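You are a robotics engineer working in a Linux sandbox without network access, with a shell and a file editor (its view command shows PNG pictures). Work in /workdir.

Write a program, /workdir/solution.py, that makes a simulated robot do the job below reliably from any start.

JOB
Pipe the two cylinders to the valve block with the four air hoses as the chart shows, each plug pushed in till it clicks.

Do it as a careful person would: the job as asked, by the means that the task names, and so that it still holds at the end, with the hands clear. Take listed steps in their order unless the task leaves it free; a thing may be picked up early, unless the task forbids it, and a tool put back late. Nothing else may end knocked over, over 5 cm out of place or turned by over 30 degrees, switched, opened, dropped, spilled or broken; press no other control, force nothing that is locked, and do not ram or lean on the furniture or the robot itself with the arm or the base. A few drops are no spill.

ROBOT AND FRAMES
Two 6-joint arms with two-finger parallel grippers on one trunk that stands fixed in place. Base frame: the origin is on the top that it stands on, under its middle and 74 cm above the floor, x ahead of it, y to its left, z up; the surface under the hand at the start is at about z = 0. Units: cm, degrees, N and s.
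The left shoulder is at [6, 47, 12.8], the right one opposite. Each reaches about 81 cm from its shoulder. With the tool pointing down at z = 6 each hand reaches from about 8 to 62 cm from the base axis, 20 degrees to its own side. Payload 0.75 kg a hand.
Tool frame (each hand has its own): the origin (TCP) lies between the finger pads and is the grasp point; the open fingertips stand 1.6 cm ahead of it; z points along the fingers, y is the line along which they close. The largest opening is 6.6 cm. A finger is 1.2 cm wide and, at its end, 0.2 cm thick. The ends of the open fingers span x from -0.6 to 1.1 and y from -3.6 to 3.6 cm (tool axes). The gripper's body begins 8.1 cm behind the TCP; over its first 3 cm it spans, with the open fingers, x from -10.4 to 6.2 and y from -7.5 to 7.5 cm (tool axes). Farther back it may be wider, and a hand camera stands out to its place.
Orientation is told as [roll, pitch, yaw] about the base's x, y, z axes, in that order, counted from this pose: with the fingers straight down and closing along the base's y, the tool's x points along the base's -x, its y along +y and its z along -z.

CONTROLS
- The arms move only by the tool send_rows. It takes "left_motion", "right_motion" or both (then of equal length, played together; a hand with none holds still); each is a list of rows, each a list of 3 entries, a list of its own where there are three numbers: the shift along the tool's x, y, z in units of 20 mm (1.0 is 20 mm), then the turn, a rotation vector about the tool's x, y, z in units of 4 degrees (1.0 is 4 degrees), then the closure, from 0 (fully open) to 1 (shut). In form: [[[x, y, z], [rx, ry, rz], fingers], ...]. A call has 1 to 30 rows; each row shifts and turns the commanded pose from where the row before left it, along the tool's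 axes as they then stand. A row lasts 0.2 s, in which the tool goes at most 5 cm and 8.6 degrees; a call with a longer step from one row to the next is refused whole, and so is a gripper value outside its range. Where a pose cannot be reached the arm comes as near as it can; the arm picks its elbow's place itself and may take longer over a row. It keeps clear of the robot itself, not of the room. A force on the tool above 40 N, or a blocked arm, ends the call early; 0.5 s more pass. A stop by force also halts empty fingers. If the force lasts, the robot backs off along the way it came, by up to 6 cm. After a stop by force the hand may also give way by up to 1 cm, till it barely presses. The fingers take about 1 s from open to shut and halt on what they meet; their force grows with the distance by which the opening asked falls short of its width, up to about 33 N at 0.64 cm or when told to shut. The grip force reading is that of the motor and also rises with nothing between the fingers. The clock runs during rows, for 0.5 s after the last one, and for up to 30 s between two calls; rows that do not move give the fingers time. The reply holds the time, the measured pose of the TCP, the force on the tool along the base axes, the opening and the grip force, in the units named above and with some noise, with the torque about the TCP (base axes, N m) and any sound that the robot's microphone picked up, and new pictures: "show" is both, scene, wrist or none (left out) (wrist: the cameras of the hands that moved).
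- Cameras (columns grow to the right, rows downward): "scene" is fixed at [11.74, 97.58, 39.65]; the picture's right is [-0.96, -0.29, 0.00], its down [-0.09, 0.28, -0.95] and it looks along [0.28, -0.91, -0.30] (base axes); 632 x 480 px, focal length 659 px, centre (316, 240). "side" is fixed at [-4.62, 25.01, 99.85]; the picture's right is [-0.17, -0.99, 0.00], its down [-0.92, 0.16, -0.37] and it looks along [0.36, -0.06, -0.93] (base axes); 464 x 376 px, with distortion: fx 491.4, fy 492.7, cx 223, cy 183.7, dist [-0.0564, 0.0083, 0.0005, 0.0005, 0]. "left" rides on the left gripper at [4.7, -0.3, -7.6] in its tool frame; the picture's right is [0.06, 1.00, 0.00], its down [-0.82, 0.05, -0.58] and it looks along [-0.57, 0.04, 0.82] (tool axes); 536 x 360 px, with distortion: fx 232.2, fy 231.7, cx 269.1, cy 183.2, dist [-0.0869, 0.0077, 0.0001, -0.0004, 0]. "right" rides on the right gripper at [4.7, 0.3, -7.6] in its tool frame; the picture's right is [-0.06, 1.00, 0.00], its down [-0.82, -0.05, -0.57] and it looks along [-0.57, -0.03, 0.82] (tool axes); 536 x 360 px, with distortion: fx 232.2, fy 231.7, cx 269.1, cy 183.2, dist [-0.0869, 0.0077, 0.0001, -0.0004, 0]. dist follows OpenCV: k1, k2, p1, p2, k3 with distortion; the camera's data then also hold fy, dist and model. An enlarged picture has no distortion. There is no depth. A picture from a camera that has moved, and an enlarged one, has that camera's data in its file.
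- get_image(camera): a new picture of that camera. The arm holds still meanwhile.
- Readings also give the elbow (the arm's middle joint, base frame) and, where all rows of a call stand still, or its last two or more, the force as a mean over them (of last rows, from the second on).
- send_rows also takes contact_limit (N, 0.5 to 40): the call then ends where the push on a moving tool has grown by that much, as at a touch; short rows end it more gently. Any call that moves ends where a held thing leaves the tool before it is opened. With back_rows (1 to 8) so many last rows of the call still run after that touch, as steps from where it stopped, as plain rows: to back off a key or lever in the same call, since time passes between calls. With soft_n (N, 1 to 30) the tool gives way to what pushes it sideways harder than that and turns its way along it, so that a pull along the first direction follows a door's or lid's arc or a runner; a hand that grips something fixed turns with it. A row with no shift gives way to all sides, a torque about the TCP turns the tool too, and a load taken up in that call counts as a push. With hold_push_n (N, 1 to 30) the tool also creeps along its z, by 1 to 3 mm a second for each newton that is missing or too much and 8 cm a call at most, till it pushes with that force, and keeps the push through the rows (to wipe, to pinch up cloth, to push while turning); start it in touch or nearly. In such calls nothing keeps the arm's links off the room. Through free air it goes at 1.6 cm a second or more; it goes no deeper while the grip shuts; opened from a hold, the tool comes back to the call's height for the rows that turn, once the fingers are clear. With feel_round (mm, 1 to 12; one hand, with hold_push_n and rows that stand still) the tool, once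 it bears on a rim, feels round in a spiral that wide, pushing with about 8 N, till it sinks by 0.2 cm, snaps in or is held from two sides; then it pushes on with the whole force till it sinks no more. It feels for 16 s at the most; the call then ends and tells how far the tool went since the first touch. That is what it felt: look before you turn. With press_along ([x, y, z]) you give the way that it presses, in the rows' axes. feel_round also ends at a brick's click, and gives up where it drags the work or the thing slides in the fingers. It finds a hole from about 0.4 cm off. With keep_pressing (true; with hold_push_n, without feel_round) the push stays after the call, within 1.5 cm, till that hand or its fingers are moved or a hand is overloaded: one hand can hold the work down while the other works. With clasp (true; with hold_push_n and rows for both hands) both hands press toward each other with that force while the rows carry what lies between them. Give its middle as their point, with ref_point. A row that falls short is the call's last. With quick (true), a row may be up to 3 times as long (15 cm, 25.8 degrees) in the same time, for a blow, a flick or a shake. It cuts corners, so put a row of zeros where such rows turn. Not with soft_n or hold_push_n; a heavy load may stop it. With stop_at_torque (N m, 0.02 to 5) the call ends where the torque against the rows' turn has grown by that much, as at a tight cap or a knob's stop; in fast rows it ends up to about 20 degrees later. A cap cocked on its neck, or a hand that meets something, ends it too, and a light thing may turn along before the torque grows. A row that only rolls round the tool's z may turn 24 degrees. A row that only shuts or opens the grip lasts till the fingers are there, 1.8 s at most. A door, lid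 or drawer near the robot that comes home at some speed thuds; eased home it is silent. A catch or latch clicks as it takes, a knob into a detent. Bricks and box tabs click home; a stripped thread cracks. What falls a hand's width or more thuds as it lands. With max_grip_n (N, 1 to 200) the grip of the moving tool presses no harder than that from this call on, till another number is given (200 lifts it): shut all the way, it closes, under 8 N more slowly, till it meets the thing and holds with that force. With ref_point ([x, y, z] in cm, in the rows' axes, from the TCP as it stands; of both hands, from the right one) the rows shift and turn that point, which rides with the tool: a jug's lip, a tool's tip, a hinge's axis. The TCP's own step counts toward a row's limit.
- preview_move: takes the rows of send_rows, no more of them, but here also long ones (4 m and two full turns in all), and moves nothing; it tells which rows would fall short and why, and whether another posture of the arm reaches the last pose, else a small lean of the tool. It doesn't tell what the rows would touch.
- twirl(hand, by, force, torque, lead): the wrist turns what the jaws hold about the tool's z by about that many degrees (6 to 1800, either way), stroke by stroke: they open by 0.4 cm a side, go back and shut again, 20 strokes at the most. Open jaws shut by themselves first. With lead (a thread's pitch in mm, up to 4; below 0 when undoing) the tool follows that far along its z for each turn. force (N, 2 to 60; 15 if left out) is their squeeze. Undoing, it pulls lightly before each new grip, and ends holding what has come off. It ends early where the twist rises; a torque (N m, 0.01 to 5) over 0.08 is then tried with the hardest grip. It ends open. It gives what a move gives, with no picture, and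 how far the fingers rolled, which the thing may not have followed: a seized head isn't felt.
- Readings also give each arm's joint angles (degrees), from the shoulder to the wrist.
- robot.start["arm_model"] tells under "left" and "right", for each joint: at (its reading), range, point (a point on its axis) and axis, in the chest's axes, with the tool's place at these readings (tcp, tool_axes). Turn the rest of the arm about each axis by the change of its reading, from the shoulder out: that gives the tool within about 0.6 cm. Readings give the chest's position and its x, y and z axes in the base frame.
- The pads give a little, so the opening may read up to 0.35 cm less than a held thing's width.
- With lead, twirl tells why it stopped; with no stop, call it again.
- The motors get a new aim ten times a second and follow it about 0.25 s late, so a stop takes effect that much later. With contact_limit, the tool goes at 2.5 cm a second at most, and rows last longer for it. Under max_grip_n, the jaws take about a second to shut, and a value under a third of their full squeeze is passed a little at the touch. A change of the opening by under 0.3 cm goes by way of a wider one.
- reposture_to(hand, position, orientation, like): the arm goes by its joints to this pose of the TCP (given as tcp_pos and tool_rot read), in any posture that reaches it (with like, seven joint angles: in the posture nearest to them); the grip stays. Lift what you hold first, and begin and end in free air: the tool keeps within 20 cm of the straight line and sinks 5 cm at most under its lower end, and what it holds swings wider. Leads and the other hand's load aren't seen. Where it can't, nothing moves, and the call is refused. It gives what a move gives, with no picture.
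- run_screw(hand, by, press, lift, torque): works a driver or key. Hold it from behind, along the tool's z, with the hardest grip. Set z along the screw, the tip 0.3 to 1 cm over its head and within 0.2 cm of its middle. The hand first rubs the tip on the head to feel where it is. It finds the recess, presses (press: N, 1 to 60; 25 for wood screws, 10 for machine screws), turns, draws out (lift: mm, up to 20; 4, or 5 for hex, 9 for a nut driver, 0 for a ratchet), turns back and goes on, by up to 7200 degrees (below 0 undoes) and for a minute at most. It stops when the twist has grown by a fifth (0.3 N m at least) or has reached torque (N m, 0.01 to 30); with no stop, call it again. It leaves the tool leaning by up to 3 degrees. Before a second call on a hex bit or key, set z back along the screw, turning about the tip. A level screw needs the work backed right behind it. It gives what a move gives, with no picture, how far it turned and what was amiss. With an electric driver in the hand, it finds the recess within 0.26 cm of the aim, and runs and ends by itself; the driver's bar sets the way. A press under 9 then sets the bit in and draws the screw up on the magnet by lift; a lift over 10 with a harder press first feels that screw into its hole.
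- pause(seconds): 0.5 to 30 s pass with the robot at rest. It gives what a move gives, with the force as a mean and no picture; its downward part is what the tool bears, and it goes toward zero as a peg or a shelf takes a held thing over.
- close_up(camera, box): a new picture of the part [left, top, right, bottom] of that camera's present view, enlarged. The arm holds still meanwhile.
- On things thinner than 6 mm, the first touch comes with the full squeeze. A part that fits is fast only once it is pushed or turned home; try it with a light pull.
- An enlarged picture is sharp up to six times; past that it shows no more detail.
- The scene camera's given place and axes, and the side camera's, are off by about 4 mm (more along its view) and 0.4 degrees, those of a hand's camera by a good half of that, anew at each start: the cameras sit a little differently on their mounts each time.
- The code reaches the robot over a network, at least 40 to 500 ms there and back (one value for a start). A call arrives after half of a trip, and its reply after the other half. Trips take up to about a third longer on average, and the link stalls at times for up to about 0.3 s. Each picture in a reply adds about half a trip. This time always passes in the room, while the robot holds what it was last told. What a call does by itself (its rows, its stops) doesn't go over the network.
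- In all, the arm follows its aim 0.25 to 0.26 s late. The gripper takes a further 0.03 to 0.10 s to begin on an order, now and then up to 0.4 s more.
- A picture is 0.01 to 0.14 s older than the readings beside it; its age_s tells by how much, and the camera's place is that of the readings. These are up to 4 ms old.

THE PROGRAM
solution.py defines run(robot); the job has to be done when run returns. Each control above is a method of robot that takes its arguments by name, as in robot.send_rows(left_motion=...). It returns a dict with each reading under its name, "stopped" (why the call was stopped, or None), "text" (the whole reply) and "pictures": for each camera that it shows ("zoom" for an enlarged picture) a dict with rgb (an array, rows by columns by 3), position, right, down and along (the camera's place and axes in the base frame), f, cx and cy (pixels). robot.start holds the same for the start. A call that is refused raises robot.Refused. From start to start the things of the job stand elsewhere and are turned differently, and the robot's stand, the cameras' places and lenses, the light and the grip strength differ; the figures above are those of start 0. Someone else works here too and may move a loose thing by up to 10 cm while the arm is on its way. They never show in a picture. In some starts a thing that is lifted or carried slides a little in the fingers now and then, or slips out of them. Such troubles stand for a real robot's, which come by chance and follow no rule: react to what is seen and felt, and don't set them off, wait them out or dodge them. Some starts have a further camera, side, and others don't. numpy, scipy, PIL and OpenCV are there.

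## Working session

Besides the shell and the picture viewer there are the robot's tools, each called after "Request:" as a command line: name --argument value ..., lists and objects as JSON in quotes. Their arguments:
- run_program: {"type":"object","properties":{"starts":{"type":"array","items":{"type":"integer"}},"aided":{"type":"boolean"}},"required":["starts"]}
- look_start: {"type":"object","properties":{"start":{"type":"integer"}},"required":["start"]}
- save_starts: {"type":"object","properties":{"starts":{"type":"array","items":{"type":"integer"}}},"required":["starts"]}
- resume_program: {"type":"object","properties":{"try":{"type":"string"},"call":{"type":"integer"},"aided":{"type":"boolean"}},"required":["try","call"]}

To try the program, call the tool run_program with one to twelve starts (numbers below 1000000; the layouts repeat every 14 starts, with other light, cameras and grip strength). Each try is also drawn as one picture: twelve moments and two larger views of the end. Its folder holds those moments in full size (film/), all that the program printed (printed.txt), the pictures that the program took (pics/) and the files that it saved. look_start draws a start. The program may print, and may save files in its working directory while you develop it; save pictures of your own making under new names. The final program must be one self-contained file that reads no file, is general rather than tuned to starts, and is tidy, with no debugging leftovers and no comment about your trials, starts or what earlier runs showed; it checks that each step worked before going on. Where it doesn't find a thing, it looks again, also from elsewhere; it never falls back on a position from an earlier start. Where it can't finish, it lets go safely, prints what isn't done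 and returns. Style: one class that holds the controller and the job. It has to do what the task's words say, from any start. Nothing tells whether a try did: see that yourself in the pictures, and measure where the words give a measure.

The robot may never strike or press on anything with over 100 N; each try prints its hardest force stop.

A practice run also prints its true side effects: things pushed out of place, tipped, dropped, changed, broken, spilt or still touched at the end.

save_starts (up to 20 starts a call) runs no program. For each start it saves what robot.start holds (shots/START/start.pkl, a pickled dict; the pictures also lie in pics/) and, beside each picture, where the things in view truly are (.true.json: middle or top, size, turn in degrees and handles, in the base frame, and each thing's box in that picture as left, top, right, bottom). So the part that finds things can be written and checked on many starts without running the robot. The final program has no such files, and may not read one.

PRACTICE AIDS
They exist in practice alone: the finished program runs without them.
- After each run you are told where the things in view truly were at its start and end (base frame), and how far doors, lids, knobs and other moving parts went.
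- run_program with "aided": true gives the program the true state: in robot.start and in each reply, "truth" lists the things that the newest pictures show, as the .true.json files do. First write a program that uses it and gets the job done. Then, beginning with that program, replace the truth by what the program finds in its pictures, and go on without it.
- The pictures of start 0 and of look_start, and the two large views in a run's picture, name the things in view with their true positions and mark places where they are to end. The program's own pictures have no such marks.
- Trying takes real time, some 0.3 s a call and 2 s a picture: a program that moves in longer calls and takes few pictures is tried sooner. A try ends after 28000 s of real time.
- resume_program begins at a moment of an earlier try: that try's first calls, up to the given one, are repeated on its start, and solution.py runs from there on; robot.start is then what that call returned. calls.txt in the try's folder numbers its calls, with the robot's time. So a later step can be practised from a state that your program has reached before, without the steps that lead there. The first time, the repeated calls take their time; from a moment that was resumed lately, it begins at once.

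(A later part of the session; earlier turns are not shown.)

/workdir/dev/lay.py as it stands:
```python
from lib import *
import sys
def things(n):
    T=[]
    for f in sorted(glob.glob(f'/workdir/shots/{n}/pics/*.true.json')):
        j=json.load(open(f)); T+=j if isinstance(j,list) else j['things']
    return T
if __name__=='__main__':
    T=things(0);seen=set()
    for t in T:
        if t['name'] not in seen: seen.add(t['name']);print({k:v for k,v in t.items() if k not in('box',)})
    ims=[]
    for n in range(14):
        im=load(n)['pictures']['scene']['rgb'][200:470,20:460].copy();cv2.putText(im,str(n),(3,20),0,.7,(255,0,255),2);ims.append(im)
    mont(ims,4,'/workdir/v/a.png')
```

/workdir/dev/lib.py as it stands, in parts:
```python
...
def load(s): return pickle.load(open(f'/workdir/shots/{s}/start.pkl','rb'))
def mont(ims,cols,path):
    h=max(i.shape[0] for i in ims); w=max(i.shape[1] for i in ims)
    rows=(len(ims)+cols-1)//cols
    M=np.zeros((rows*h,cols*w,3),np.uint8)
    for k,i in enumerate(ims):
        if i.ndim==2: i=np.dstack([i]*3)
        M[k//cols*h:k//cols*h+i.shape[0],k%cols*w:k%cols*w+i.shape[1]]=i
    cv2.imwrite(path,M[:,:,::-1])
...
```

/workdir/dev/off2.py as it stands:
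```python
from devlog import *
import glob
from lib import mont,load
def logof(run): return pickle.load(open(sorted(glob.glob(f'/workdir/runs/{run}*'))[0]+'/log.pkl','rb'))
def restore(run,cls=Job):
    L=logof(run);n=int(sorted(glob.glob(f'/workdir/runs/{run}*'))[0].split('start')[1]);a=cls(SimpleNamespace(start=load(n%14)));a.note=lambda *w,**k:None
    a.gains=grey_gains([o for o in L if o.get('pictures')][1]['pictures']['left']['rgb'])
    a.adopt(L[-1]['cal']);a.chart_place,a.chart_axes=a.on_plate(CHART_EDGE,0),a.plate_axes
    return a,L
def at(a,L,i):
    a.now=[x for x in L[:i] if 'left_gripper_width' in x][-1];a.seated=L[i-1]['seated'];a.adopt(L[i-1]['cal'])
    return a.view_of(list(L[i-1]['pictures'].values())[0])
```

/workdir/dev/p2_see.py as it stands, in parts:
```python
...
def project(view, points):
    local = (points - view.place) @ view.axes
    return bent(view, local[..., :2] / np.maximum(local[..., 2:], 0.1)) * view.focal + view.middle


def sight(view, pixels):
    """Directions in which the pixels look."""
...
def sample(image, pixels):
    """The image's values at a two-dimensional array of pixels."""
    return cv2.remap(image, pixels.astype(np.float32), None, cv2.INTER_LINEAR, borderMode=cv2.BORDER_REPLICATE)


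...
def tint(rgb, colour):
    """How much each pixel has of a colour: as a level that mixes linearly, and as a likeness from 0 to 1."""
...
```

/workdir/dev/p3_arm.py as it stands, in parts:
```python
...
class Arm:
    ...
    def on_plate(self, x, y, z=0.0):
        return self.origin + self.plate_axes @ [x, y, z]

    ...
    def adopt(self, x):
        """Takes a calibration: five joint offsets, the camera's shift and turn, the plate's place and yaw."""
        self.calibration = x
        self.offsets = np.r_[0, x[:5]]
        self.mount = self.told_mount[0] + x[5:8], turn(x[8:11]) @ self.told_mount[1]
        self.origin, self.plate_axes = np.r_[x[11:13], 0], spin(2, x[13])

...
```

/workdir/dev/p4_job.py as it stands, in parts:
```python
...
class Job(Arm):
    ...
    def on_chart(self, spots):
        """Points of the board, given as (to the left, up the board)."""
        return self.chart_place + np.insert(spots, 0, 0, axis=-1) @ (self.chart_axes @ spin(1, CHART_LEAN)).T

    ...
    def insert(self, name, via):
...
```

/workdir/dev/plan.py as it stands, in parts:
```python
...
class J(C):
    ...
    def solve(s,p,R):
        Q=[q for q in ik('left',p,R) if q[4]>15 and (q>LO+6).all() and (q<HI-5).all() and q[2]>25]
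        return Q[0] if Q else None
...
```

```bash
cd /workdir/dev; cat > /tmp/a.py <<'E'
import sys;sys.path.insert(0,'/workdir/dev')
from servo1 import *
import matplotlib
E
python -c "import matplotlib; print(matplotlib.__version__)"; python servo1.py | cut -c1-200 | head -60
```

```text
45 insert dc [-1.35 11.44 -3.77 -3.33 -0.22  9.64] dq [-1.14  9.88 -2.74 -3.37 -0.58  9.43] e [-0.11 -0.06 -0.95  0.83 -0.45 -0.51] tau [-0.12  0.07  0.95  0.28  0.40  0.02]
47 creep< dc [-0.69  2.40 -1.62  0.05  0.02 -0.05] dq [-0.80  2.24 -1.47 -0.31 -0.16  0.04] e [-0.00  0.11 -1.10  1.20 -0.28 -0.60] tau [-0.37 -0.49  0.80  0.21  0.63  0.01]
48 creep< dc [-0.24  0.88 -0.50  0.02  0.00 -0.02] dq [-0.37  0.85 -0.51  0.19 -0.15 -0.22] e [ 0.12  0.14 -1.09  1.03 -0.12 -0.39] tau [-0.68 -0.25  1.24  0.26  0.84 -0.03]
50 creep< dc [ 0.16  0.33 -0.13  0.01  0.00 -0.01] dq [ 0.01  0.47 -0.52  0.21  0.02 -0.25] e [ 0.27  0.00 -0.70  0.82 -0.14 -0.14] tau [-0.47 -0.26  1.15  0.31  0.56  0.01]
51 creep< dc [ 0.13 -0.99  0.47 -0.02 -0.00  0.02] dq [-0.03 -0.03  0.06 -0.17 -0.02  0.47] e [ 0.44 -0.96 -0.29  0.97 -0.12 -0.60] tau [-0.22  0.73  0.29  0.14 -0.14  0.04]
52 creep< dc [ 0.17 -0.11  0.34 -0.00  0.00 -0.00] dq [ 0.12  0.06 -0.15  0.45  0.19 -0.74] e [ 0.49 -1.13  0.20  0.52 -0.31  0.14] tau [ 0.18  0.64 -0.18 -0.07 -0.38 -0.03]
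53 creep< dc [ 0.09 -0.09  0.26 -0.00  0.00 -0.00] dq [ 0.13 -0.01  0.48 -0.39 -0.13  0.66] e [ 0.45 -1.21 -0.02  0.91 -0.19 -0.52] tau [ 0.56  0.29 -0.85 -0.14 -0.63  0.04]
54 creep< dc [-0.22 -0.14 -0.35  0.00 -0.00 -0.00] dq [ 0.03  0.02 -0.13  0.62  0.17 -0.83] e [ 0.20 -1.37 -0.25  0.29 -0.36  0.31] tau [ 0.24  1.09  0.72  0.29 -0.17  0.04]
55 creep< dc [-0.08 -0.09 -0.28  0.00 -0.00  0.00] dq [-0.04 -0.05  0.09 -0.40 -0.13  0.44] e [ 0.16 -1.41 -0.62  0.69 -0.23 -0.13] tau [ 0.16  1.45  0.98  0.27 -0.18 -0.01]
56 push<i dc [-0.04  1.47 -0.26  0.02  0.00 -0.02] dq [ 0.00  0.01 -0.18  0.16 -0.00 -0.39] e [ 0.12  0.04 -0.70  0.56 -0.23  0.24] tau [-0.65 -0.06  1.28  0.31  0.63  0.01]
57 push<i dc [-0.05  0.38 -0.11  0.01  0.00 -0.01] dq [-0.03  0.32 -0.15 -0.32  0.02  0.46] e [ 0.10  0.11 -0.65  0.89 -0.25 -0.23] tau [-0.05 -0.92  0.66  0.20  0.61  0.02]
58 push<i dc [ 0.00  0.25  0.59  0.00 -0.00 -0.01] dq [-0.00  0.02 -0.01 -0.06 -0.05 -0.12] e [ 0.11  0.33 -0.05  0.95 -0.20 -0.11] tau [ 0.43 -2.61 -0.87 -0.25  0.48  0.00]
59 push<i dc [-0.00  0.38 -0.64 -0.00  0.00  0.00] dq [ 0.05  0.33 -0.46  0.04  0.26 -0.30] e [ 0.05  0.37 -0.23  0.91 -0.46  0.19] tau [-0.54 -3.50 -0.17 -0.09  1.17  0.00]
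60 ease<i dc [ 0.24 -2.66  1.82 -0.03 -0.01  0.03] dq [ 0.11 -0.68  1.21 -0.38 -0.01  0.85] e [ 0.18 -1.61  0.38  1.26 -0.46 -0.63] tau [ 0.77 -0.01 -1.73 -0.45 -0.85  0.01]
61 ease<i dc [ 0.00  1.80 -1.67 -0.02  0.00  0.04] dq [ 0.01  0.20 -0.43  0.12  0.01  0.01] e [ 0.18 -0.01 -0.86  1.12 -0.46 -0.60] tau [-0.12 -0.76  0.55  0.14  0.47 -0.01]
63 creep< dc [-0.30 -2.34  0.67 -0.03 -0.01  0.04] dq [-0.13 -0.62 -0.17  0.30  0.19 -0.54] e [ 0.01 -1.73 -0.03  0.80 -0.66 -0.03] tau [ 0.96  0.72 -0.77 -0.18 -0.72 -0.04]
65 insert dc [ -1.16  -2.24   5.38 -12.38  -5.31   9.53] dq [ -1.16  -2.32   5.04 -11.45  -5.19   9.03] e [ 0.00 -1.66  0.31 -0.14 -0.78  0.47] tau [ 0.47  1.09 -1.00 -0.20 -0.61  0.04]
66 creep< dc [ 0.02  1.70 -0.03 -0.01  0.01  0.00] dq [-0.05 -0.01  0.44 -0.81 -0.53  0.47] e [ 0.07  0.06 -0.16  0.66 -0.24  0.00] tau [-0.22 -0.58  0.02 -0.03  0.26 -0.03]
67 creep< dc [-0.16  0.54 -0.18  0.00 -0.00 -0.00] dq [-0.18  0.36  0.05 -0.58  0.03  0.61] e [ 0.09  0.24 -0.40  1.24 -0.27 -0.61] tau [ 0.14 -1.20 -0.76 -0.09  0.14  0.08]
69 creep< dc [ 0.30  0.56 -0.06  0.00 -0.00 -0.00] dq [ 0.02  0.62  0.08  0.32  0.02 -0.25] e [ 0.38  0.18 -0.54  0.93 -0.29 -0.36] tau [-0.12 -1.10  0.06 -0.03  0.33 -0.03]
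70 creep< dc [ 0.13 -0.98 -0.24 -0.01  0.00  0.01] dq [ 0.06 -0.01 -0.03 -0.12  0.04 -0.05] e [ 0.45 -0.79 -0.75  1.03 -0.33 -0.30] tau [-0.14  0.88  0.95  0.18  0.08 -0.05]
71 creep< dc [ 0.10 -0.02 -0.19 -0.00  0.00 -0.00] dq [ 0.17 -0.02 -0.36  0.85 -0.12 -0.84] e [ 0.38 -0.79 -0.57  0.18 -0.21  0.53] tau [-0.55  0.79  1.05  0.24  0.18 -0.00]
72 creep< dc [-0.25 -0.02 -0.22  0.00 -0.00  0.00] dq [ 0.04  0.04 -0.16 -0.49  0.10  0.69] e [ 0.09 -0.85 -0.63  0.67 -0.31 -0.15] tau [ 0.07  0.84  0.72  0.20 -0.06  0.02]
73 creep< dc [-0.12 -0.04  0.67  0.00 -0.00  0.00] dq [-0.08 -0.03  0.06  0.10 -0.03 -0.37] e [ 0.05 -0.86 -0.02  0.57 -0.28  0.22] tau [ 0.58  0.29 -0.11 -0.06 -0.22 -0.04]
74 creep< dc [-0.05 -0.01  0.15  0.00 -0.00  0.00] dq [-0.02 -0.01  0.09 -0.13 -0.03  0.20] e [ 0.02 -0.87  0.05  0.71 -0.25  0.02] tau [ 0.86  0.07 -1.00 -0.16 -0.46  0.07]
75 push<i dc [-0.03  1.29  0.03  0.00 -0.00  0.00] dq [-0.17  0.21  0.06 -0.15 -0.17  0.01] e [ 0.17  0.22  0.02  0.85 -0.09  0.01] tau [ 0.49 -0.91 -0.50 -0.10  0.12  0.02]
76 push<i dc [ 0.15  0.33 -0.02  0.00 -0.00 -0.00] dq [ 0.04  0.06 -0.08  0.12  0.12 -0.09] e [ 0.28  0.48  0.08  0.74 -0.21  0.10] tau [-0.06 -2.49 -1.09 -0.29  0.50 -0.03]
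77 push<i dc [ 0.08  0.32 -0.01  0.00 -0.00 -0.00] dq [-0.03  0.03  0.07 -0.61 -0.09  0.40] e [ 0.39  0.77 -0.00  1.35 -0.13 -0.30] tau [ 0.49 -3.50 -1.59 -0.39  0.39 -0.02]
78 push<i dc [-0.00  0.38 -0.56 -0.00  0.00  0.00] dq [ 0.02  0.07 -0.10  0.07  0.06 -0.22] e [ 0.37  1.07 -0.46  1.28 -0.18 -0.08] tau [ 0.08 -4.72 -1.27 -0.38  0.95 -0.07]
79 ease<i dc [ 0.12 -2.77  2.02 -0.04  0.00  0.03] dq [ 0.12 -0.79  1.07  0.61  0.10 -0.36] e [ 0.37 -0.91  0.50  0.64 -0.28  0.32] tau [ 0.42 -1.31 -2.72 -0.65 -0.46  0.03]
80 ease<i dc [-0.26  1.63 -1.69 -0.01  0.00  0.02] dq [-0.02  0.32 -0.36 -0.35 -0.03  0.27] e [ 0.13  0.40 -0.83  0.98 -0.25  0.07] tau [-0.77 -1.70  0.58  0.21  0.90  0.04]
81 ease<i dc [ 0.00 -2.11  1.75 -0.05 -0.00  0.06] dq [ 0.11 -0.27  0.44 -0.05 -0.03  0.46] e [ 0.02 -1.44  0.48  0.97 -0.22 -0.33] tau [ 0.98  0.27 -1.50 -0.36 -0.80  0.02]
82 ease<i dc [ 0.03  1.81 -1.59 -0.03  0.00  0.04] dq [ 0.01  0.25 -0.26 -0.13  0.05  0.10] e [ 0.04  0.13 -0.85  1.07 -0.27 -0.40] tau [ 0.30 -0.58  0.74  0.19  0.29  0.00]
84 creep< dc [-0.26 -1.92 -0.59 -0.04  0.01  0.04] dq [-0.13 -0.24 -0.59  0.61 -0.09 -0.60] e [-0.10 -1.54 -0.85  0.43 -0.17  0.25] tau [ 0.18  1.86  1.05  0.22 -0.38 -0.03]
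85 creep< dc [-0.14 -0.70 -0.15 -0.02 -0.00  0.02] dq [-0.26 -0.75 -0.14 -0.71  0.10  0.81] e [ 0.03 -1.50 -0.86  1.12 -0.27 -0.54] tau [ 0.44  1.52  0.56  0.21 -0.36  0.05]
87 creep< dc [ 0.36  1.59  0.76  0.02 -0.00 -0.03] dq [ 0.15  0.01  0.02 -0.15  0.12  0.38] e [ 0.23  0.08 -0.13  1.29 -0.39 -0.94] tau [ 0.74 -0.75 -0.67 -0.10 -0.32  0.06]
88 creep< dc [ 0.16  0.65  0.24 -0.01 -0.00  0.01] dq [ 0.06  0.56  0.25  0.34  0.00 -0.53] e [ 0.34  0.17 -0.14  0.95 -0.40 -0.41] tau [ 0.44 -0.54 -0.33 -0.10  0.06 -0.01]
90 creep< dc [ 0.10  0.48 -0.73  0.00  0.00  0.00] dq [ 0.02  0.49 -0.09  0.68 -0.06 -0.72] e [ 0.41  0.16 -0.78  0.26 -0.33  0.31] tau [-0.82 -0.19  1.11  0.23  0.63 -0.04]
91 creep< dc [ 0.05 -0.02 -0.31 -0.00  0.00  0.00] dq [ 0.10  0.12 -0.29 -0.78  0.13  0.94] e [ 0.36  0.02 -0.81  1.05 -0.46 -0.63] tau [-0.21 -0.21  0.92  0.27  0.42  0.04]
92 creep< dc [-0.01 -0.97  0.72 -0.01 -0.00  0.01] dq [ 0.02 -0.03  0.04  0.53 -0.00 -0.80] e [ 0.33 -0.92 -0.12  0.51 -0.46  0.18] tau [-0.16  0.70  0.15  0.02 -0.05 -0.01]
93 push<i dc [-0.00  1.41 -0.69  0.01  0.00 -0.01] dq [-0.01  0.35 -0.11 -0.75 -0.04  0.80] e [ 0.34  0.14 -0.70  1.26 -0.42 -0.63] tau [-0.46 -0.81  0.00  0.04  0.48  0.03]
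94 push<i dc [-0.01  0.21  0.70  0.00 -0.00 -0.00] dq [ 0.02  0.05  0.04  0.00 -0.03 -0.26] e [ 0.32  0.30 -0.05  1.26 -0.39 -0.38] tau [-0.15 -2.72 -1.74 -0.49  0.41 -0.00]
95 push<i dc [-0.12  0.26  0.08 -0.00 -0.00  0.00] dq [-0.02  0.03  0.04 -0.35 -0.05  0.27] e [ 0.21  0.53 -0.01  1.60 -0.34 -0.64] tau [ 0.27 -3.37 -1.51 -0.33  0.48 -0.00]
96 push<i dc [-0.00  0.38 -0.64 -0.00  0.00  0.00] dq [ 0.02  0.10 -0.13  0.10  0.11 -0.40] e [ 0.19  0.81 -0.52  1.51 -0.44 -0.24] tau [-0.23 -4.21 -0.70 -0.21  1.03 -0.06]
97 ease<i dc [ 0.26 -2.77  2.10 -0.03 -0.01  0.03] dq [ 0.26 -0.81  1.22  0.12 -0.14  0.56] e [ 0.19 -1.15  0.37  1.35 -0.31 -0.76] tau [ 0.99 -0.50 -3.24 -0.76 -0.81  0.10]
98 ease<i dc [-0.02  2.27 -2.35 -0.04  0.01  0.06] dq [-0.20  0.57 -0.96  0.53 -0.02 -0.92] e [ 0.38  0.54 -1.02  0.78 -0.28  0.21] tau [-1.10 -1.47  1.74  0.36  1.13 -0.09]
99 ease<i dc [-0.01 -2.53  2.40 -0.08 -0.01  0.09] dq [ 0.22 -0.62  0.90 -0.18  0.02  0.48] e [ 0.15 -1.37  0.47  0.88 -0.31 -0.17] tau [ 1.02  0.32 -2.78 -0.65 -0.95  0.09]Traceback (most recent call last):
  File "<string>", line 1, in <module>
    import matplotlib; print(matplotlib.__version__)
    ^^^^^^^^^^^^^^^^^
ModuleNotFoundError: No module named 'matplotlib'
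```

```bash
cd /workdir; grep -l "went" runs/*/printed.txt; for r in 004_start7 005_start7 006_start7 007_start7 007_start13 008_start13; do echo == $r; grep -i -E "went|snap|feel" runs/$r/printed.txt | cut -c1-420 | head -8; done; grep -n "feel_round" dev/*.py | cut -c1-220
```

```text
runs/006_start7/printed.txt
runs/007_start13/printed.txt
runs/007_start7/printed.txt
runs/008_start13/printed.txt
runs/011_start1/printed.txt
runs/011_start10/printed.txt
== 004_start7
== 005_start7
== 006_start7
      ['left_mean force: [-3.15, 2.28, 9.51]', 'left_wrist_torque: [-0.03, 0.01, -0.04]', 'left_joint angles: [83.0, 13.7, 0.0, 131.4, -78.3, 62.2, 140.1]', 'the left tool went since the first touch: [-0.17, 0.1, -0.85]', 'heard: snap', 'stopped in row 5 (left hand): it sank and bears again, or is held from two sides; the commanded pose is now the measured one']
== 007_start7
      ['left_mean force: [-1.56, 2.69, 8.93]', 'left_wrist_torque: [-0.04, 0.16, -0.13]', 'left_joint angles: [84.4, 22.6, 0.0, 115.3, -74.1, 65.0, 133.7]', 'the left tool went since the first touch: [-0.02, 0.03, -0.58]', 'heard: snap', 'stopped in row 5 (left hand): it sank and bears again, or is held from two sides; the commanded pose is now the measured one']
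      ['left_mean force: [0.03, 1.51, 8.58]', 'left_wrist_torque: [-0.06, 0.0, -0.15]', 'left_joint angles: [78.5, 38.4, 0.0, 81.4, -65.7, 65.4, 112.1]', 'the left tool went since the first touch: [0.0, -0.06, -0.58]', 'stopped in row 5 (left hand): it sank and bears again, or is held from two sides; the commanded pose is now the measured one']
      ['left_mean force: [-0.86, -1.66, 8.96]', 'left_wrist_torque: [-0.07, 0.08, -0.11]', 'left_joint angles: [76.8, 42.6, 0.0, 78.5, -71.3, 63.1, 114.7]', 'the left tool went since the first touch: [-0.01, -0.17, -0.23]', 'stopped in row 5 (left hand): it sank and bears again, or is held from two sides; the commanded pose is now the measured one']
      ['left_mean force: [-2.02, 2.42, 8.59]', 'left_wrist_torque: [0.04, -0.12, 0.06]', 'left_joint angles: [82.6, 8.8, 0.0, 138.7, -79.8, 62.1, 143.1]', 'the left tool went since the first touch: [0.04, -0.03, -0.59]', 'heard: snap', 'stopped in row 5 (left hand): it sank and bears again, or is held from two sides; the commanded pose is now the measured one']
      ['left_mean force: [-1.46, -0.72, 10.53]', 'left_wrist_torque: [-0.03, -0.05, 0.06]', 'left_joint angles: [7.4, -3.6, 0.0, 161.7, 131.4, 47.4, -161.7]', 'the left tool went since the first touch: [0.03, 0.07, -1.0]', 'heard: snap', 'stopped in row 5 (left hand): it sank and bears again, or is held from two sides; the commanded pose is now the measured one']
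      ['left_mean force: [-0.19, 1.43, 9.42]', 'left_wrist_torque: [-0.02, 0.03, -0.1]', 'left_joint angles: [83.1, 12.0, 0.0, 131.9, -78.3, 62.0, 139.7]', 'the left tool went since the first touch: [0.1, -0.03, -0.6]', 'heard: snap', 'stopped in row 5 (left hand): it sank and bears again, or is held from two sides; the commanded pose is now the measured one']
      ['left_mean force: [-1.91, 0.93, 5.2]', 'left_wrist_torque: [0.0, 0.11, -0.07]', 'left_joint angles: [82.7, 26.3, 0.0, 107.9, -95.0, 43.7, 128.3]', 'the left tool went since the first touch: [0.15, -0.28, -0.71]', 'stopped in row 5 (left hand): it sank and bears again, or is held from two sides; the commanded pose is now the measured one']
      ['left_mean force: [-0.63, 0.94, 9.46]', 'left_wrist_torque: [-0.1, -0.09, -0.16]', 'left_joint angles: [85.0, 17.1, 0.0, 125.2, -77.2, 63.4, 139.8]', 'the left tool went since the first touch: [-0.28, 0.16, -0.55]']
== 007_start13
      ['left_mean force: [-1.77, 3.1, 8.72]', 'left_wrist_torque: [0.05, 0.02, -0.06]', 'left_joint angles: [92.2, 17.7, 0.0, 125.5, -82.0, 59.5, 138.9]', 'the left tool went since the first touch: [-0.02, 0.01, -0.58]', 'heard: snap', 'stopped in row 5 (left hand): it sank and bears again, or is held from two sides; the commanded pose is now the measured one']
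      ['left_mean force: [0.13, 2.84, 8.87]', 'left_wrist_torque: [-0.05, 0.01, -0.1]', 'left_joint angles: [85.1, 38.8, 0.0, 80.8, -62.7, 71.2, 114.5]', 'the left tool went since the first touch: [0.03, -0.11, -0.83]', 'heard: snap', 'stopped in row 5 (left hand): it sank and bears again, or is held from two sides; the commanded pose is now the measured one']
      ['left_mean force: [-1.5, 1.79, 8.38]', 'left_wrist_torque: [-0.03, 0.01, -0.06]', 'left_joint angles: [93.9, 9.2, 0.0, 137.6, -70.1, 67.8, 144.7]', 'the left tool went since the first touch: [0.06, 0.11, -0.84]', 'heard: snap', 'stops so far: 1, the hardest at 41 N', 'stopped in row 5 (left hand): it sank and bears again, or is held from two sides; the commanded pose is now the measured one']
      ['left_mean force: [-1.45, 1.39, 8.43]', 'left_wrist_torque: [0.11, 0.08, -0.02]', 'left_joint angles: [76.4, -2.8, 0.0, 159.5, -90.1, 58.4, 153.4]', 'the left tool went since the first touch: [-0.07, 0.26, -0.88]', 'heard: snap', 'stops so far: 1, the hardest at 41 N', 'stopped in row 5 (left hand): it sank and bears again, or is held from two sides; the commanded pose is now the measured one']
      ['left_mean force: [-0.67, 3.63, 6.66]', 'left_wrist_torque: [0.01, 0.0, -0.07]', 'left_joint angles: [94.7, 14.5, 0.0, 128.7, -67.9, 69.5, 140.5]', 'the left tool went since the first touch: [-0.15, -0.15, -0.75]', 'stops so far: 1, the hardest at 41 N', 'stopped in row 5 (left hand): the held thing left the tool; the commanded pose is now the measured one']
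      ['left_mean force: [-0.94, 0.74, 9.79]', 'left_wrist_torque: [-0.09, -0.07, -0.03]', 'left_joint angles: [92.1, 13.7, 0.0, 132.6, -72.9, 66.2, 144.4]', 'the left tool went since the first touch: [0.77, 0.64, -0.39]', 'stops so far: 1, the hardest at 41 N']
      ['left_mean force: [-2.2, 3.6, 8.5]', 'left_wrist_torque: [0.03, 0.04, -0.05]', 'left_joint angles: [93.0, 18.8, 0.0, 122.0, -68.9, 69.6, 138.9]', 'the left tool went since the first touch: [-0.03, 0.0, -0.62]', 'heard: snap', 'stops so far: 1, the hardest at 41 N', 'stopped in row 5 (left hand): it sank and bears again, or is held from two sides; the commanded pose is now the measured one']
== 008_start13
33 feed 48.2 [27.28, -1.54, 6.12] [2.0, -61.7, -32.3] F [-0.3, 1.2, 1.7] w 1.18 stopped in row 5 (left hand): it sank and bears again, or is held from ['the left tool went since the first touch: [0.04, 0.01, -0.95', 'heard: snap']
68 feed 98.3 [20.89, -1.14, 6.27] [0.1, -63.0, -45.2] F [-0.2, 0.3, 1.1] w 1.16 stopped in row 5 (left hand): it sank and bears again, or is held from ['the left tool went since the first touch: [0.11, 0.35, -0.99', 'heard: snap']
101 feed 139.5 [21.68, 9.6, 6.02] [-2.7, -62.2, -22.9] F [-1.9, 1.6, 0.8] w 1.18 stopped in row 5 (left hand): it sank and bears again, or is held from ['the left tool went since the first touch: [0.05, -0.05, -0.6', 'heard: snap']
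136 feed 186.7 [21.93, 13.0, 6.49] [1.9, -61.2, -26.6] F [-0.9, 0.3, 1.5] w 1.18 stopped in row 5 (left hand): it sank and bears again, or is held from ['the left tool went since the first touch: [0.21, -0.07, -0.5']
169 feed 228.3 [21.71, 16.84, 5.9] [-1.4, -62.7, -24.5] F [0.6, -0.3, 0.8] w 1.17 stopped in row 5 (left hand): it sank and bears again, or is held from ['the left tool went since the first touch: [0.06, -0.02, -0.7', 'heard: snap']
204 feed 275.7 [21.88, 20.32, 5.87] [1.0, -62.3, -25.5] F [-1.1, 0.3, 1.6] w 1.19 stopped in row 5 (left hand): it sank and bears again, or is held from ['the left tool went since the first touch: [0.33, 0.01, -1.12']
241 feed 338.3 [22.66, 31.57, 5.73] [-3.1, -62.0, -112.3] F [-0.8, 1.8, 3.0] w 1.19 stopped in row 5 (left hand): it sank and bears again, or is held from ['the left tool went since the first touch: [0.44, -0.5, -0.72']
278 feed 406.3 [28.55, 32.37, 5.77] [1.5, -61.5, -96.2] F [4.6, -0.8, 4.7] w 1.2  ['the left tool went since the first touch: [-0.18, -0.09, -0.']
dev/aid2.py:85:            o=s.call('send_rows',left_motion=[[[0,0,0],[0,0,0],1]]*5,hold_push_n=7,feel_round=4,press_along=(s.pose()[1].T@-UP).tolist())
dev/aided.py:59:            o=s.call('send_rows',h,left_motion=[[[0,0,0],[0,0,0],1]]*5,hold_push_n=14,feel_round=4,press_along=list(s.pose(h)[1].T@-UP),show='wrist',tag='fed '+col+' '+n);s.txt()
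```

```bash
cd /workdir; for r in 009_start13 010_start13 012_start1 012_start4 013_start0 013_start10; do echo == $r; grep -i -E "snap|RESULT|pop" runs/$r/printed.txt | cut -c1-220 | head -12; done; sed -n 1,111p dev/aid2.py | cut -c1-200 | sed -n 50,111p
```

```text
== 009_start13
== 010_start13
== 012_start1
== 012_start4
== 013_start0
== 013_start10
        s.closure=1;s.shift(-UP*.15);s.grip(0)
        s.shift(UP*7);s.zoom('held '+col,272,158,2.8);s.note(s.near(col,P))
        return 1<s.now['left_gripper_width']<1.4
    def hang(s,col,n):
        s.tag='hang';p,R0=s.pose()
        def tool(yaw,tilt): return spin(2,yaw)@spin(1,-tilt)@FINGERS_DOWN
        H=s.on_plate(8,30,37) if n=='1' else s.on_plate(16,26,37)
        s.travel((s.on_plate(13,30,20),R0),(H+[-3,2,0],tool(-20,18)),(H,tool(45,22)),step=3.5)
        W=s.port(n)+level({'1':68,'LIFT DOWN':52}.get(n,44))*16;W[2]=22
        return [(W,tool(40,22))]
    def push(s,aim,rim):
        f0=s.force()[2];trace=[]
        for k in range(16):
            p=s.pose()[0];f=s.force();depth=rim-p[2]
            if f[2]>(5 if depth<.3 else 24): break
            d=(aim-p)*[1,1,0]+f*[.04,.04,0]-UP*(.25 if depth<.3 else .4)
            o=s.shift(d)
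            if 'snap' in o['text']: s.shift(-UP*.2);return 'snap'
        return 'rim' if depth<.3 else 'stuck'
    def insert(s,col,n,via):
        hp=np.array([0,0,GRIP_AHEAD])+HELD_ALONG*.15
        R=s.plan_entry(n,hp,HELD_ALONG);p=s.port(n)+UP*1.2-R@hp;back=-R[:,2]*[1,1,0]
        s.tag='carry';s.travel(*via,(p+UP*(7 if via else 11)+back*2.5,R))
        s.line(p+UP*2.6+back*.5,R,step=2)
        for j in range(2):
            if j==0: s.pic(f'hover {col} {n}')
            s.zoom(f'hplug {col} {n}',272,158,2.8);s.zoom(f'hring {col} {n}',276,(58,88)[j],3)
            tr=s.truth;s.truth=s.log[-2]['truth']
            Pc,ac=s.near(col,s.pose()[0]);tip=Pc+2.2*ac
            d=s.port(n)-tip;s.note('d',d,ac,[t.get('tilt') for t in s.truth if t.get('centre')==Pc.tolist()])
            assert np.linalg.norm(d)<6
            aim=s.pose()[0]+d;s.tag='settle';s.settle(aim+UP*(.5,.25)[j],(2,5)[j])
        s.tag='push';r=s.push(aim,aim[2]);s.note('RESULT',col,n,r)
        if r=='rim':
            s.tag='feel'
            o=s.call('send_rows',left_motion=[[[0,0,0],[0,0,0],1]]*5,hold_push_n=7,feel_round=4,press_along=(s.pose()[1].T@-UP).tolist())
            s.tag='push';r='snap' if 'snap' in o['text'] else s.push(s.pose()[0],aim[2]);s.note('RESULT',r)
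        if r=='stuck':
            s.zoom(f'stuck {col} {n}',272,150,2.8);s.note(s.near(col,s.pose()[0]));s.tag='rock'
            b=unit(back);l=np.cross(UP,b)
            for d in(b,-2*b,b+l,-2*l):
                if 'snap' in s.shift(d*.6)['text']: r='snap';break
            s.note('RESULT',r)
        s.tag='ease';s.shift(s.force()*.06)
        s.zoom(f'seat {col} {n}',272,150,2.8);s.note(s.near(col,s.pose()[0]))
        if r=='snap': s.seated[n]=col
        s.tag='off';s.grip(2.5);s.shift(-R[:,2]*4);s.pic(f'left {col} {n}');s.tag='off'
        s.shift(UP*12+back*2)
    def run(s):
        x=[t for t in s.truth if t['name'] in('plug-in relay',)][0]['centre'][0]-8.5
        s.origin=np.array([x,15,0]);print('O',s.origin)
        s.line(np.array([25,-40,25.]),FINGERS_DOWN,hand='right')
        s.travel((np.array([22,17,30.]),FINGERS_DOWN));s.pic('plate');s.zoom('platez',268,100,1.7)
        for col,n in JOINTS:
            for k in range(2):
                g=s.survey(col)
                if g and s.pick(col,*g): break
                print('NO PICK',col,g)
            else: continue
            via=s.hang(col,n) if col not in s.seated.values() else []
            s.insert(col,n,via)
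        s.closure=0;s.travel((s.on_plate(-1,8,31),FINGERS_DOWN));s.pic('end');print('DONE',s.seated)
```

```bash
cd /workdir/dev; cat > /tmp/a.py <<'E'
import sys;sys.path.insert(0,'/workdir/dev')
from servo1 import *
T=pickle.load(open('/tmp/T.pkl','rb'))
L=pickle.load(open('/workdir/runs/014_start7/log.pkl','rb'))
print([(i+1,o['stopped'][:60]) for i,o in enumerate(L) if o.get('stopped')])
for lo in range(0,1900,100):
    S=[(a,b) for a,b in zip(T,T[1:]) if lo<=b['i']<lo+100 and b['tag'].startswith(('creep','insert','take','close','fetch'))]
    if not S: continue
    out=''
    for j,th in zip(range(6),(.12,.2,.25,1.2,.6,1.2)):
        for s in (-1,1):
            e=[(b['c']-b['q'])[j] for a,b in S if (b['q']-a['q'])[j]*s>th]
            out+=f' {np.median(e):5.2f}/{np.std(e):.2f}' if len(e)>1 else '           '
        out+=' |'
    print(lo,out)
d=np.array([t['q']-t['ja']*[1,1,1,1,1,1] for t in T if abs(t['q']-t['ja']).max()<20]);print(len(d),d.mean(0),np.diff(d,axis=0).std(0)/1.41)
print(np.array([t['q'] for t in T[30:40]]),np.array([t['ja'] for t in T[30:40]]))
E
python /tmp/a.py
```

```text
[]
0   0.00/0.12  0.30/0.13 | -1.52/0.70  0.20/0.49 | -0.64/0.48  0.19/0.27 |  0.37/0.46  0.17/0.39 | -0.48/0.34  0.26/0.19 | -0.22/0.12  0.13/0.44 |
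100   0.06/0.08  0.42/0.11 | -1.63/0.95  0.08/0.43 | -0.87/0.34  0.17/0.20 |  0.29/0.38  0.36/0.58 | -0.47/0.23  0.41/0.28 | -0.09/0.20  0.02/0.41 |
200   0.01/0.37  0.27/0.27 | -0.94/0.87  0.08/0.47 | -0.59/0.45 -0.09/0.58 |  0.36/0.27  0.43/0.44 | -0.21/0.39  0.36/0.27 | -0.23/0.17  0.28/0.19 |
300   0.11/0.17  0.26/0.15 | -1.66/0.78 -0.05/0.41 | -0.32/0.66  0.19/0.37 |  0.36/0.05 -0.01/0.33 | -0.65/0.53  0.05/0.27 | -0.08/0.15  0.21/0.26 |
400   0.17/0.18  0.41/0.10 | -1.55/0.87  0.01/0.37 | -0.33/0.49  0.09/0.31 |  0.22/0.30  0.03/0.48 | -0.59/0.04  0.01/0.34 | -0.07/0.15  0.31/0.44 |
500   0.09/0.23  0.26/0.25 | -0.69/0.75  0.35/0.19 | -0.33/0.47  0.23/0.42 |  0.15/0.28  0.42/0.35 | -0.46/0.25  0.06/0.26 | -0.03/0.19  0.17/0.14 |
600   0.36/0.19  0.63/0.29 | -0.59/0.36  0.52/0.22 | -0.39/0.26  0.36/0.11 | -0.28/0.19 -0.03/0.27 | -0.32/0.30  0.03/0.33 | -0.08/0.18  0.47/0.50 |
700   0.49/0.30  0.77/0.18 | -0.41/0.48  0.46/0.20 | -0.67/0.21  0.17/0.29 | -0.08/0.31 -0.42/0.45 | -0.49/0.26  0.02/0.13 |  0.24/0.60  0.62/0.24 |
800   0.54/0.22  0.87/0.26 | -0.60/0.42  0.24/0.20 | -0.47/0.31  0.29/0.24 |  0.18/0.28  0.23/0.41 | -0.32/0.41  0.10/0.08 |  0.10/0.12  0.39/0.33 |
900   0.30/0.27  0.78/0.27 | -0.91/0.53  0.24/0.14 | -0.32/0.31  0.46/0.25 | -0.08/0.43  0.18/0.19 | -0.46/0.16 -0.04/0.18 | -0.02/0.15  0.47/0.22 |
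1000   0.28/0.24  0.56/0.11 | -1.11/0.55  0.26/0.17 | -0.41/0.22  0.38/0.18 |  0.25/0.12  0.33/0.68 | -0.48/0.30  0.12/0.15 | -0.00/0.41  0.11/0.20 |
1100   0.59/0.33  0.98/0.33 | -0.56/0.38  0.37/0.25 | -0.12/0.36  0.48/0.33 | -0.18/0.30 -0.20/0.45 | -0.86/0.32  0.08/0.40 | -0.23/0.14  0.70/0.31 |
1200   0.68/0.44  0.84/0.31 | -0.66/0.41  0.46/0.23 | -0.19/0.26  0.48/0.16 | -0.09/0.30  0.21/0.12 | -0.47/0.17  0.11/0.32 | -0.15/0.14  0.35/0.57 |
1300   0.63/0.26  1.01/0.24 | -0.82/0.42  0.48/0.14 | -0.39/0.33  0.47/0.20 | -0.27/0.27  0.16/0.61 | -0.36/0.36 -0.00/0.35 |  0.12/0.54  0.61/0.21 |
1400  -0.02/0.30  0.22/0.26 | -0.44/0.47  0.48/0.25 | -0.06/0.23  0.76/0.16 | -0.30/0.10  0.12/0.25 | -0.50/0.33 -0.31/0.36 | -0.43/0.13  0.10/0.25 |
1500  -0.36/0.23  0.22/0.20 | -0.33/0.47  0.60/0.28 | -0.05/0.22  0.82/0.14 | -0.09/0.21  0.08/0.13 | -0.45/0.32  0.25/0.19 | -0.62/0.56 -0.23/0.30 |
1600  -0.00/0.28  0.31/0.16 | -0.53/0.34  0.44/0.26 |  0.04/0.23  0.84/0.23 | -0.25/0.27  0.19/0.43 | -0.54/0.20  0.07/0.30 | -0.64/0.24  0.08/0.19 |
1700  -0.05/0.18  0.32/0.12 | -0.65/0.45  0.51/0.22 |  0.03/0.22  0.77/0.20 | -0.10/0.02  0.13/0.15 | -0.61/0.40 -0.16/0.15 | -0.39/0.32  0.20/0.11 |
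1800   0.04/0.20  0.36/0.15 | -0.64/0.37  0.38/0.25 |  0.01/0.28  0.91/0.23 | -0.06/0.22  0.33/0.17 | -0.62/0.32 -0.25/0.24 | -0.74/0.40 -0.26/0.40 |
1527 [-0.00  0.01  0.00 -0.02  0.02  0.07] [0.04 0.04 0.05 0.07 0.05 0.07]
[[ 73.16  27.11  98.13 -76.75  39.64 103.20]
 [ 73.28  27.17  97.98 -76.30  39.83 102.46]
 [ 73.41  27.17  98.46 -76.69  39.70 103.12]
 [ 73.44  27.19  98.33 -76.07  39.88 102.29]
 [ 73.40  27.14  98.43 -76.47  39.75 102.73]
 [ 73.41  27.15  98.25 -76.32  39.74 102.34]
 [ 73.38  27.47  98.10 -76.64  39.76 102.79]
 [ 73.37  27.49  98.09 -76.69  39.71 102.67]
 [ 73.42  27.83  97.63 -76.65  39.98 102.37]
 [ 73.54  27.14  98.84 -77.04  39.96 103.22]] [[ 73.20  27.20  98.10 -76.60  39.70 103.10]
 [ 73.30  27.20  98.10 -76.40  39.70 102.50]
 [ 73.40  27.20  98.40 -76.50  39.70 102.90]
 [ 73.40  27.10  98.40 -76.10  39.80 102.30]
 [ 73.40  27.10  98.40 -76.30  39.80 102.60]
 [ 73.40  27.20  98.20 -76.20  39.80 102.20]
 [ 73.40  27.50  98.20 -76.70  39.80 102.80]
 [ 73.40  27.50  98.10 -76.70  39.80 102.70]
 [ 73.40  27.80  97.60 -76.50  39.90 102.20]
 [ 73.60  27.10  98.80 -76.90  40.00 103.10]]
```

```bash
cd /workdir/dev; cat > /tmp/a.py <<'E'
import sys;sys.path.insert(0,'/workdir/dev')
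from off2 import *
from lay import things
for n in range(14):
    T=things(n);row=[t for t in T if t['name']=='power converter' or t['name']=='plug-in relay']
    print(n,{(tuple(t['centre']),t['yaw']) for t in T if t['name']=='air line chart'},sorted({(t['name'].split()[0],*t['centre']) for t in T if t['name'].endswith('hose plug') and t['centre'][1]>15}))
a,L=restore('014')
ims=[]
V=[at(a,L,i) for i in (19,21,23,25)]
pickle.dump(V,open('/tmp/V.pkl','wb'))
for v in V:
    im=np.clip(v.rgb,0,255).astype(np.uint8).copy()
    a.chart_place=a.on_plate(CHART_EDGE+1.3,-1.1)
    for p in project(v,a.on_chart(np.array(list(CHART_DOTS.values()))-[0,.6])): cv2.circle(im,(int(p[0]),int(p[1])),6,(0,255,0),1)
    ims.append(cv2.resize(im,None,fx=1.7,fy=1.7))
mont(ims,2,'/workdir/v/a.png')
E
python /tmp/a.py
```

```text
0 {((58.2, 15.1, 13.3), -90.0)} [('black', 40.7, 33.6, 0.6), ('blue', 43.2, 27.4, 0.6), ('red', 51.7, 42.2, 0.7), ('yellow', 39.2, 42.0, 0.6)]
1 set() [('black', 40.5, 41.7, 0.7), ('blue', 35.4, 28.4, 0.6), ('red', 41.7, 35.4, 0.6), ('yellow', 31.3, 26.7, 0.6)]
2 set() [('black', 43.7, 41.4, 0.7), ('blue', 48.3, 29.4, 0.6), ('red', 50.1, 40.2, 0.6), ('yellow', 41.3, 28.4, 0.6)]
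3 set() [('black', 43.4, 37.8, 0.7), ('blue', 48.9, 44.6, 0.6), ('red', 43.8, 30.0, 0.7), ('yellow', 35.2, 45.6, 0.6)]
4 set() [('black', 46.9, 32.2, 0.7), ('blue', 38.7, 45.0, 0.7), ('red', 50.6, 42.0, 0.7), ('yellow', 34.8, 27.7, 0.6)]
5 set() [('black', 40.6, 41.4, 0.7), ('blue', 42.5, 29.0, 0.6), ('red', 45.8, 41.0, 0.6), ('yellow', 37.1, 43.0, 0.6)]
6 {((53.2, 15.0, 13.3), -90.0)} [('black', 36.7, 36.1, 0.6), ('blue', 30.4, 45.0, 0.6), ('red', 40.0, 35.1, 0.6), ('yellow', 29.4, 35.8, 0.6)]
7 set() [('black', 44.8, 40.3, 0.7), ('blue', 48.5, 36.0, 0.6), ('red', 51.7, 36.0, 0.6), ('yellow', 41.0, 36.4, 0.6)]
8 set() [('black', 40.0, 31.0, 0.7), ('blue', 42.3, 44.6, 0.6), ('red', 45.2, 29.7, 0.6), ('yellow', 35.1, 36.7, 0.6)]
9 set() [('black', 44.4, 32.0, 0.7), ('blue', 48.7, 29.5, 0.6), ('red', 44.8, 42.7, 0.6), ('yellow', 37.3, 44.3, 0.6)]
10 set() [('black', 41.9, 44.5, 0.6), ('blue', 47.9, 25.8, 0.6), ('red', 55.3, 41.1, 0.7), ('yellow', 47.0, 43.0, 0.6)]
11 set() [('black', 36.0, 44.1, 0.6), ('blue', 43.0, 27.7, 0.6), ('red', 50.2, 42.2, 0.7), ('yellow', 31.8, 35.0, 1.9)]
12 set() [('black', 32.5, 41.9, 0.7), ('blue', 38.5, 36.0, 0.6), ('red', 41.7, 36.0, 0.6), ('yellow', 30.9, 28.3, 0.6)]
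13 {((58.2, 15.0, 13.3), -90.0)} [('black', 40.0, 36.0, 0.7), ('blue', 43.2, 35.9, 0.6), ('red', 40.8, 47.7, 0.6), ('yellow', 36.3, 34.2, 0.6)]
```

View /workdir/v/a.png

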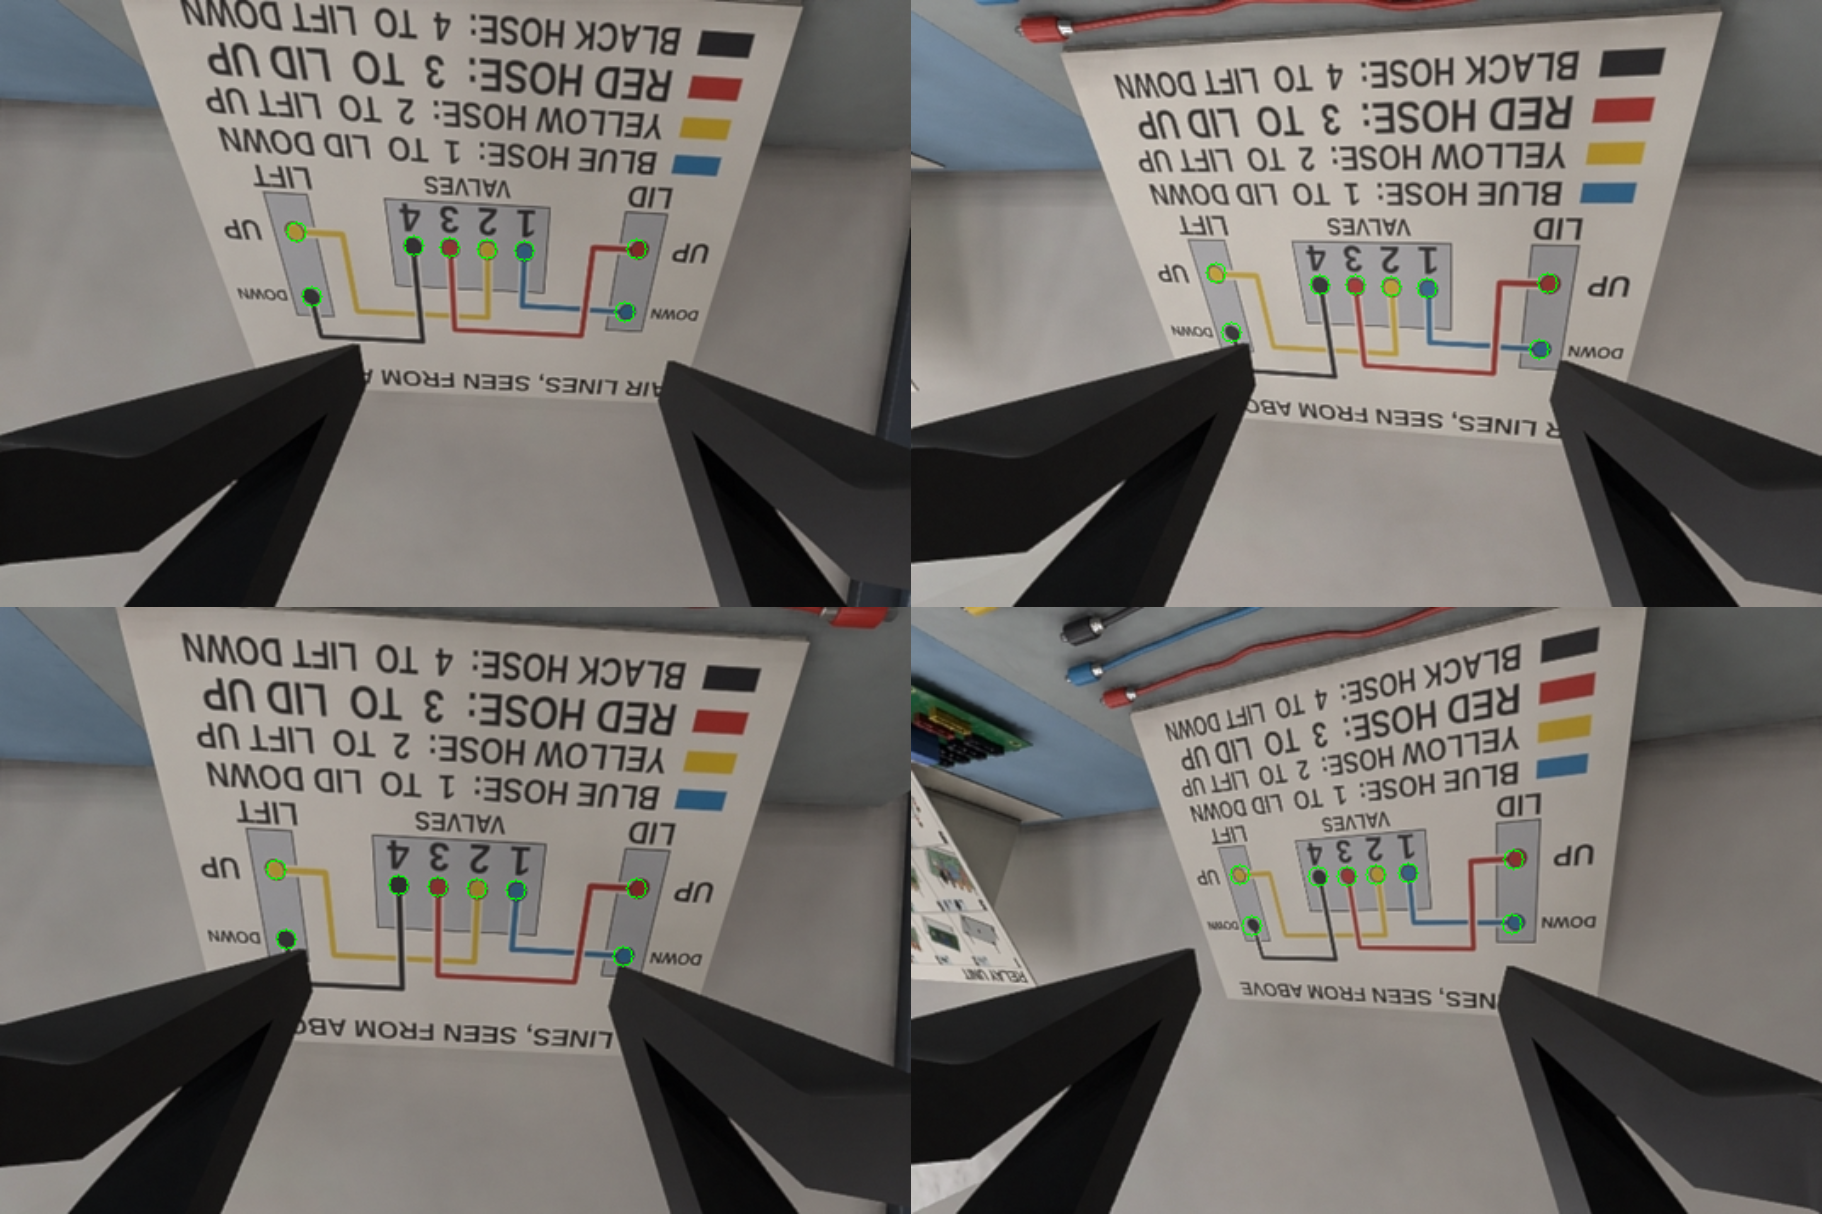

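```bash
cd /workdir/dev; cat > /tmp/a.py <<'E'
import sys;sys.path.insert(0,'/workdir/dev')
from off2 import *
a=Job(SimpleNamespace(start=load(7)));D,g=pickle.load(open('/tmp/D14.pkl','rb'));a.adopt(D[0]['cal']);a.chart_axes=a.plate_axes
V=pickle.load(open('/tmp/V.pkl','rb'))
a.chart_place=a.on_plate(CHART_EDGE+1.3,-1.1)
cols=dict(zip(CHART_DOTS,'blue yellow red black blue red black yellow'.split()))
def tri(px):
    A=np.zeros((3,3));b=np.zeros(3)
    for v,p in px:
        r=sight(v,np.array(p,float));M=np.eye(3)-np.outer(r,r);A+=M;b+=M@v.place
    P=np.linalg.solve(A,b);return (P-a.origin)@a.plate_axes,max(np.linalg.norm(project(v,P)-p) for v,p in px)
for n,d in CHART_DOTS.items():
    px=[]
    for v in V:
        p=project(v,a.on_chart(np.array(d)-[0,.6]));lk=cv2.GaussianBlur(tint(v.rgb,cols[n])[1],(0,0),3)
        o=np.stack(np.meshgrid(np.arange(-4,4.1,.2),np.arange(-4,4.1,.2)),-1);s=sample(lk,o+p);px.append((v,p+o.reshape(-1,2)[s.argmax()]))
    P,e=tri(px);print(n,P,round(e,2),'up',round(P[2]/np.cos(np.radians(27)),2),'edge',round(P[0]-P[2]*np.tan(np.radians(27)),2))
W,H=911,612
print(tri([(V[0],(801/1.7,6/1.7)),(V[1],((1721-W)/1.7,12/1.7)),(V[2],(809/1.7,(642-607)/1.7))]))
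print(tri([(V[1],((1062-W)/1.7,53/1.7)),(V[3],((1131-W)/1.7,(712-607)/1.7))]))
E
python /tmp/a.py
```

```text
1 [33.5   3.42 13.96] 0.49 up 15.66 edge 26.39
2 [33.63  0.4  13.94] 0.58 up 15.65 edge 26.52
3 [33.97 -2.72 13.88] 0.81 up 15.58 edge 26.9
4 [33.76 -5.67 13.94] 0.62 up 15.64 edge 26.66
LID DOWN [35.93 12.72 17.98] 0.5 up 20.18 edge 26.77
LID UP [33.28 12.71 13.31] 0.96 up 14.94 edge 26.5
LIFT DOWN [ 36.1  -14.96  18.  ] 0.57 up 20.2 edge 26.93
LIFT UP [ 33.44 -14.92  13.29] 0.73 up 14.91 edge 26.67
(array([25.5 , 19.8 ,  0.48]), 0.7485250792311)
(array([ 25.35, -21.33,   0.71]), 0.9671725657555502)
```

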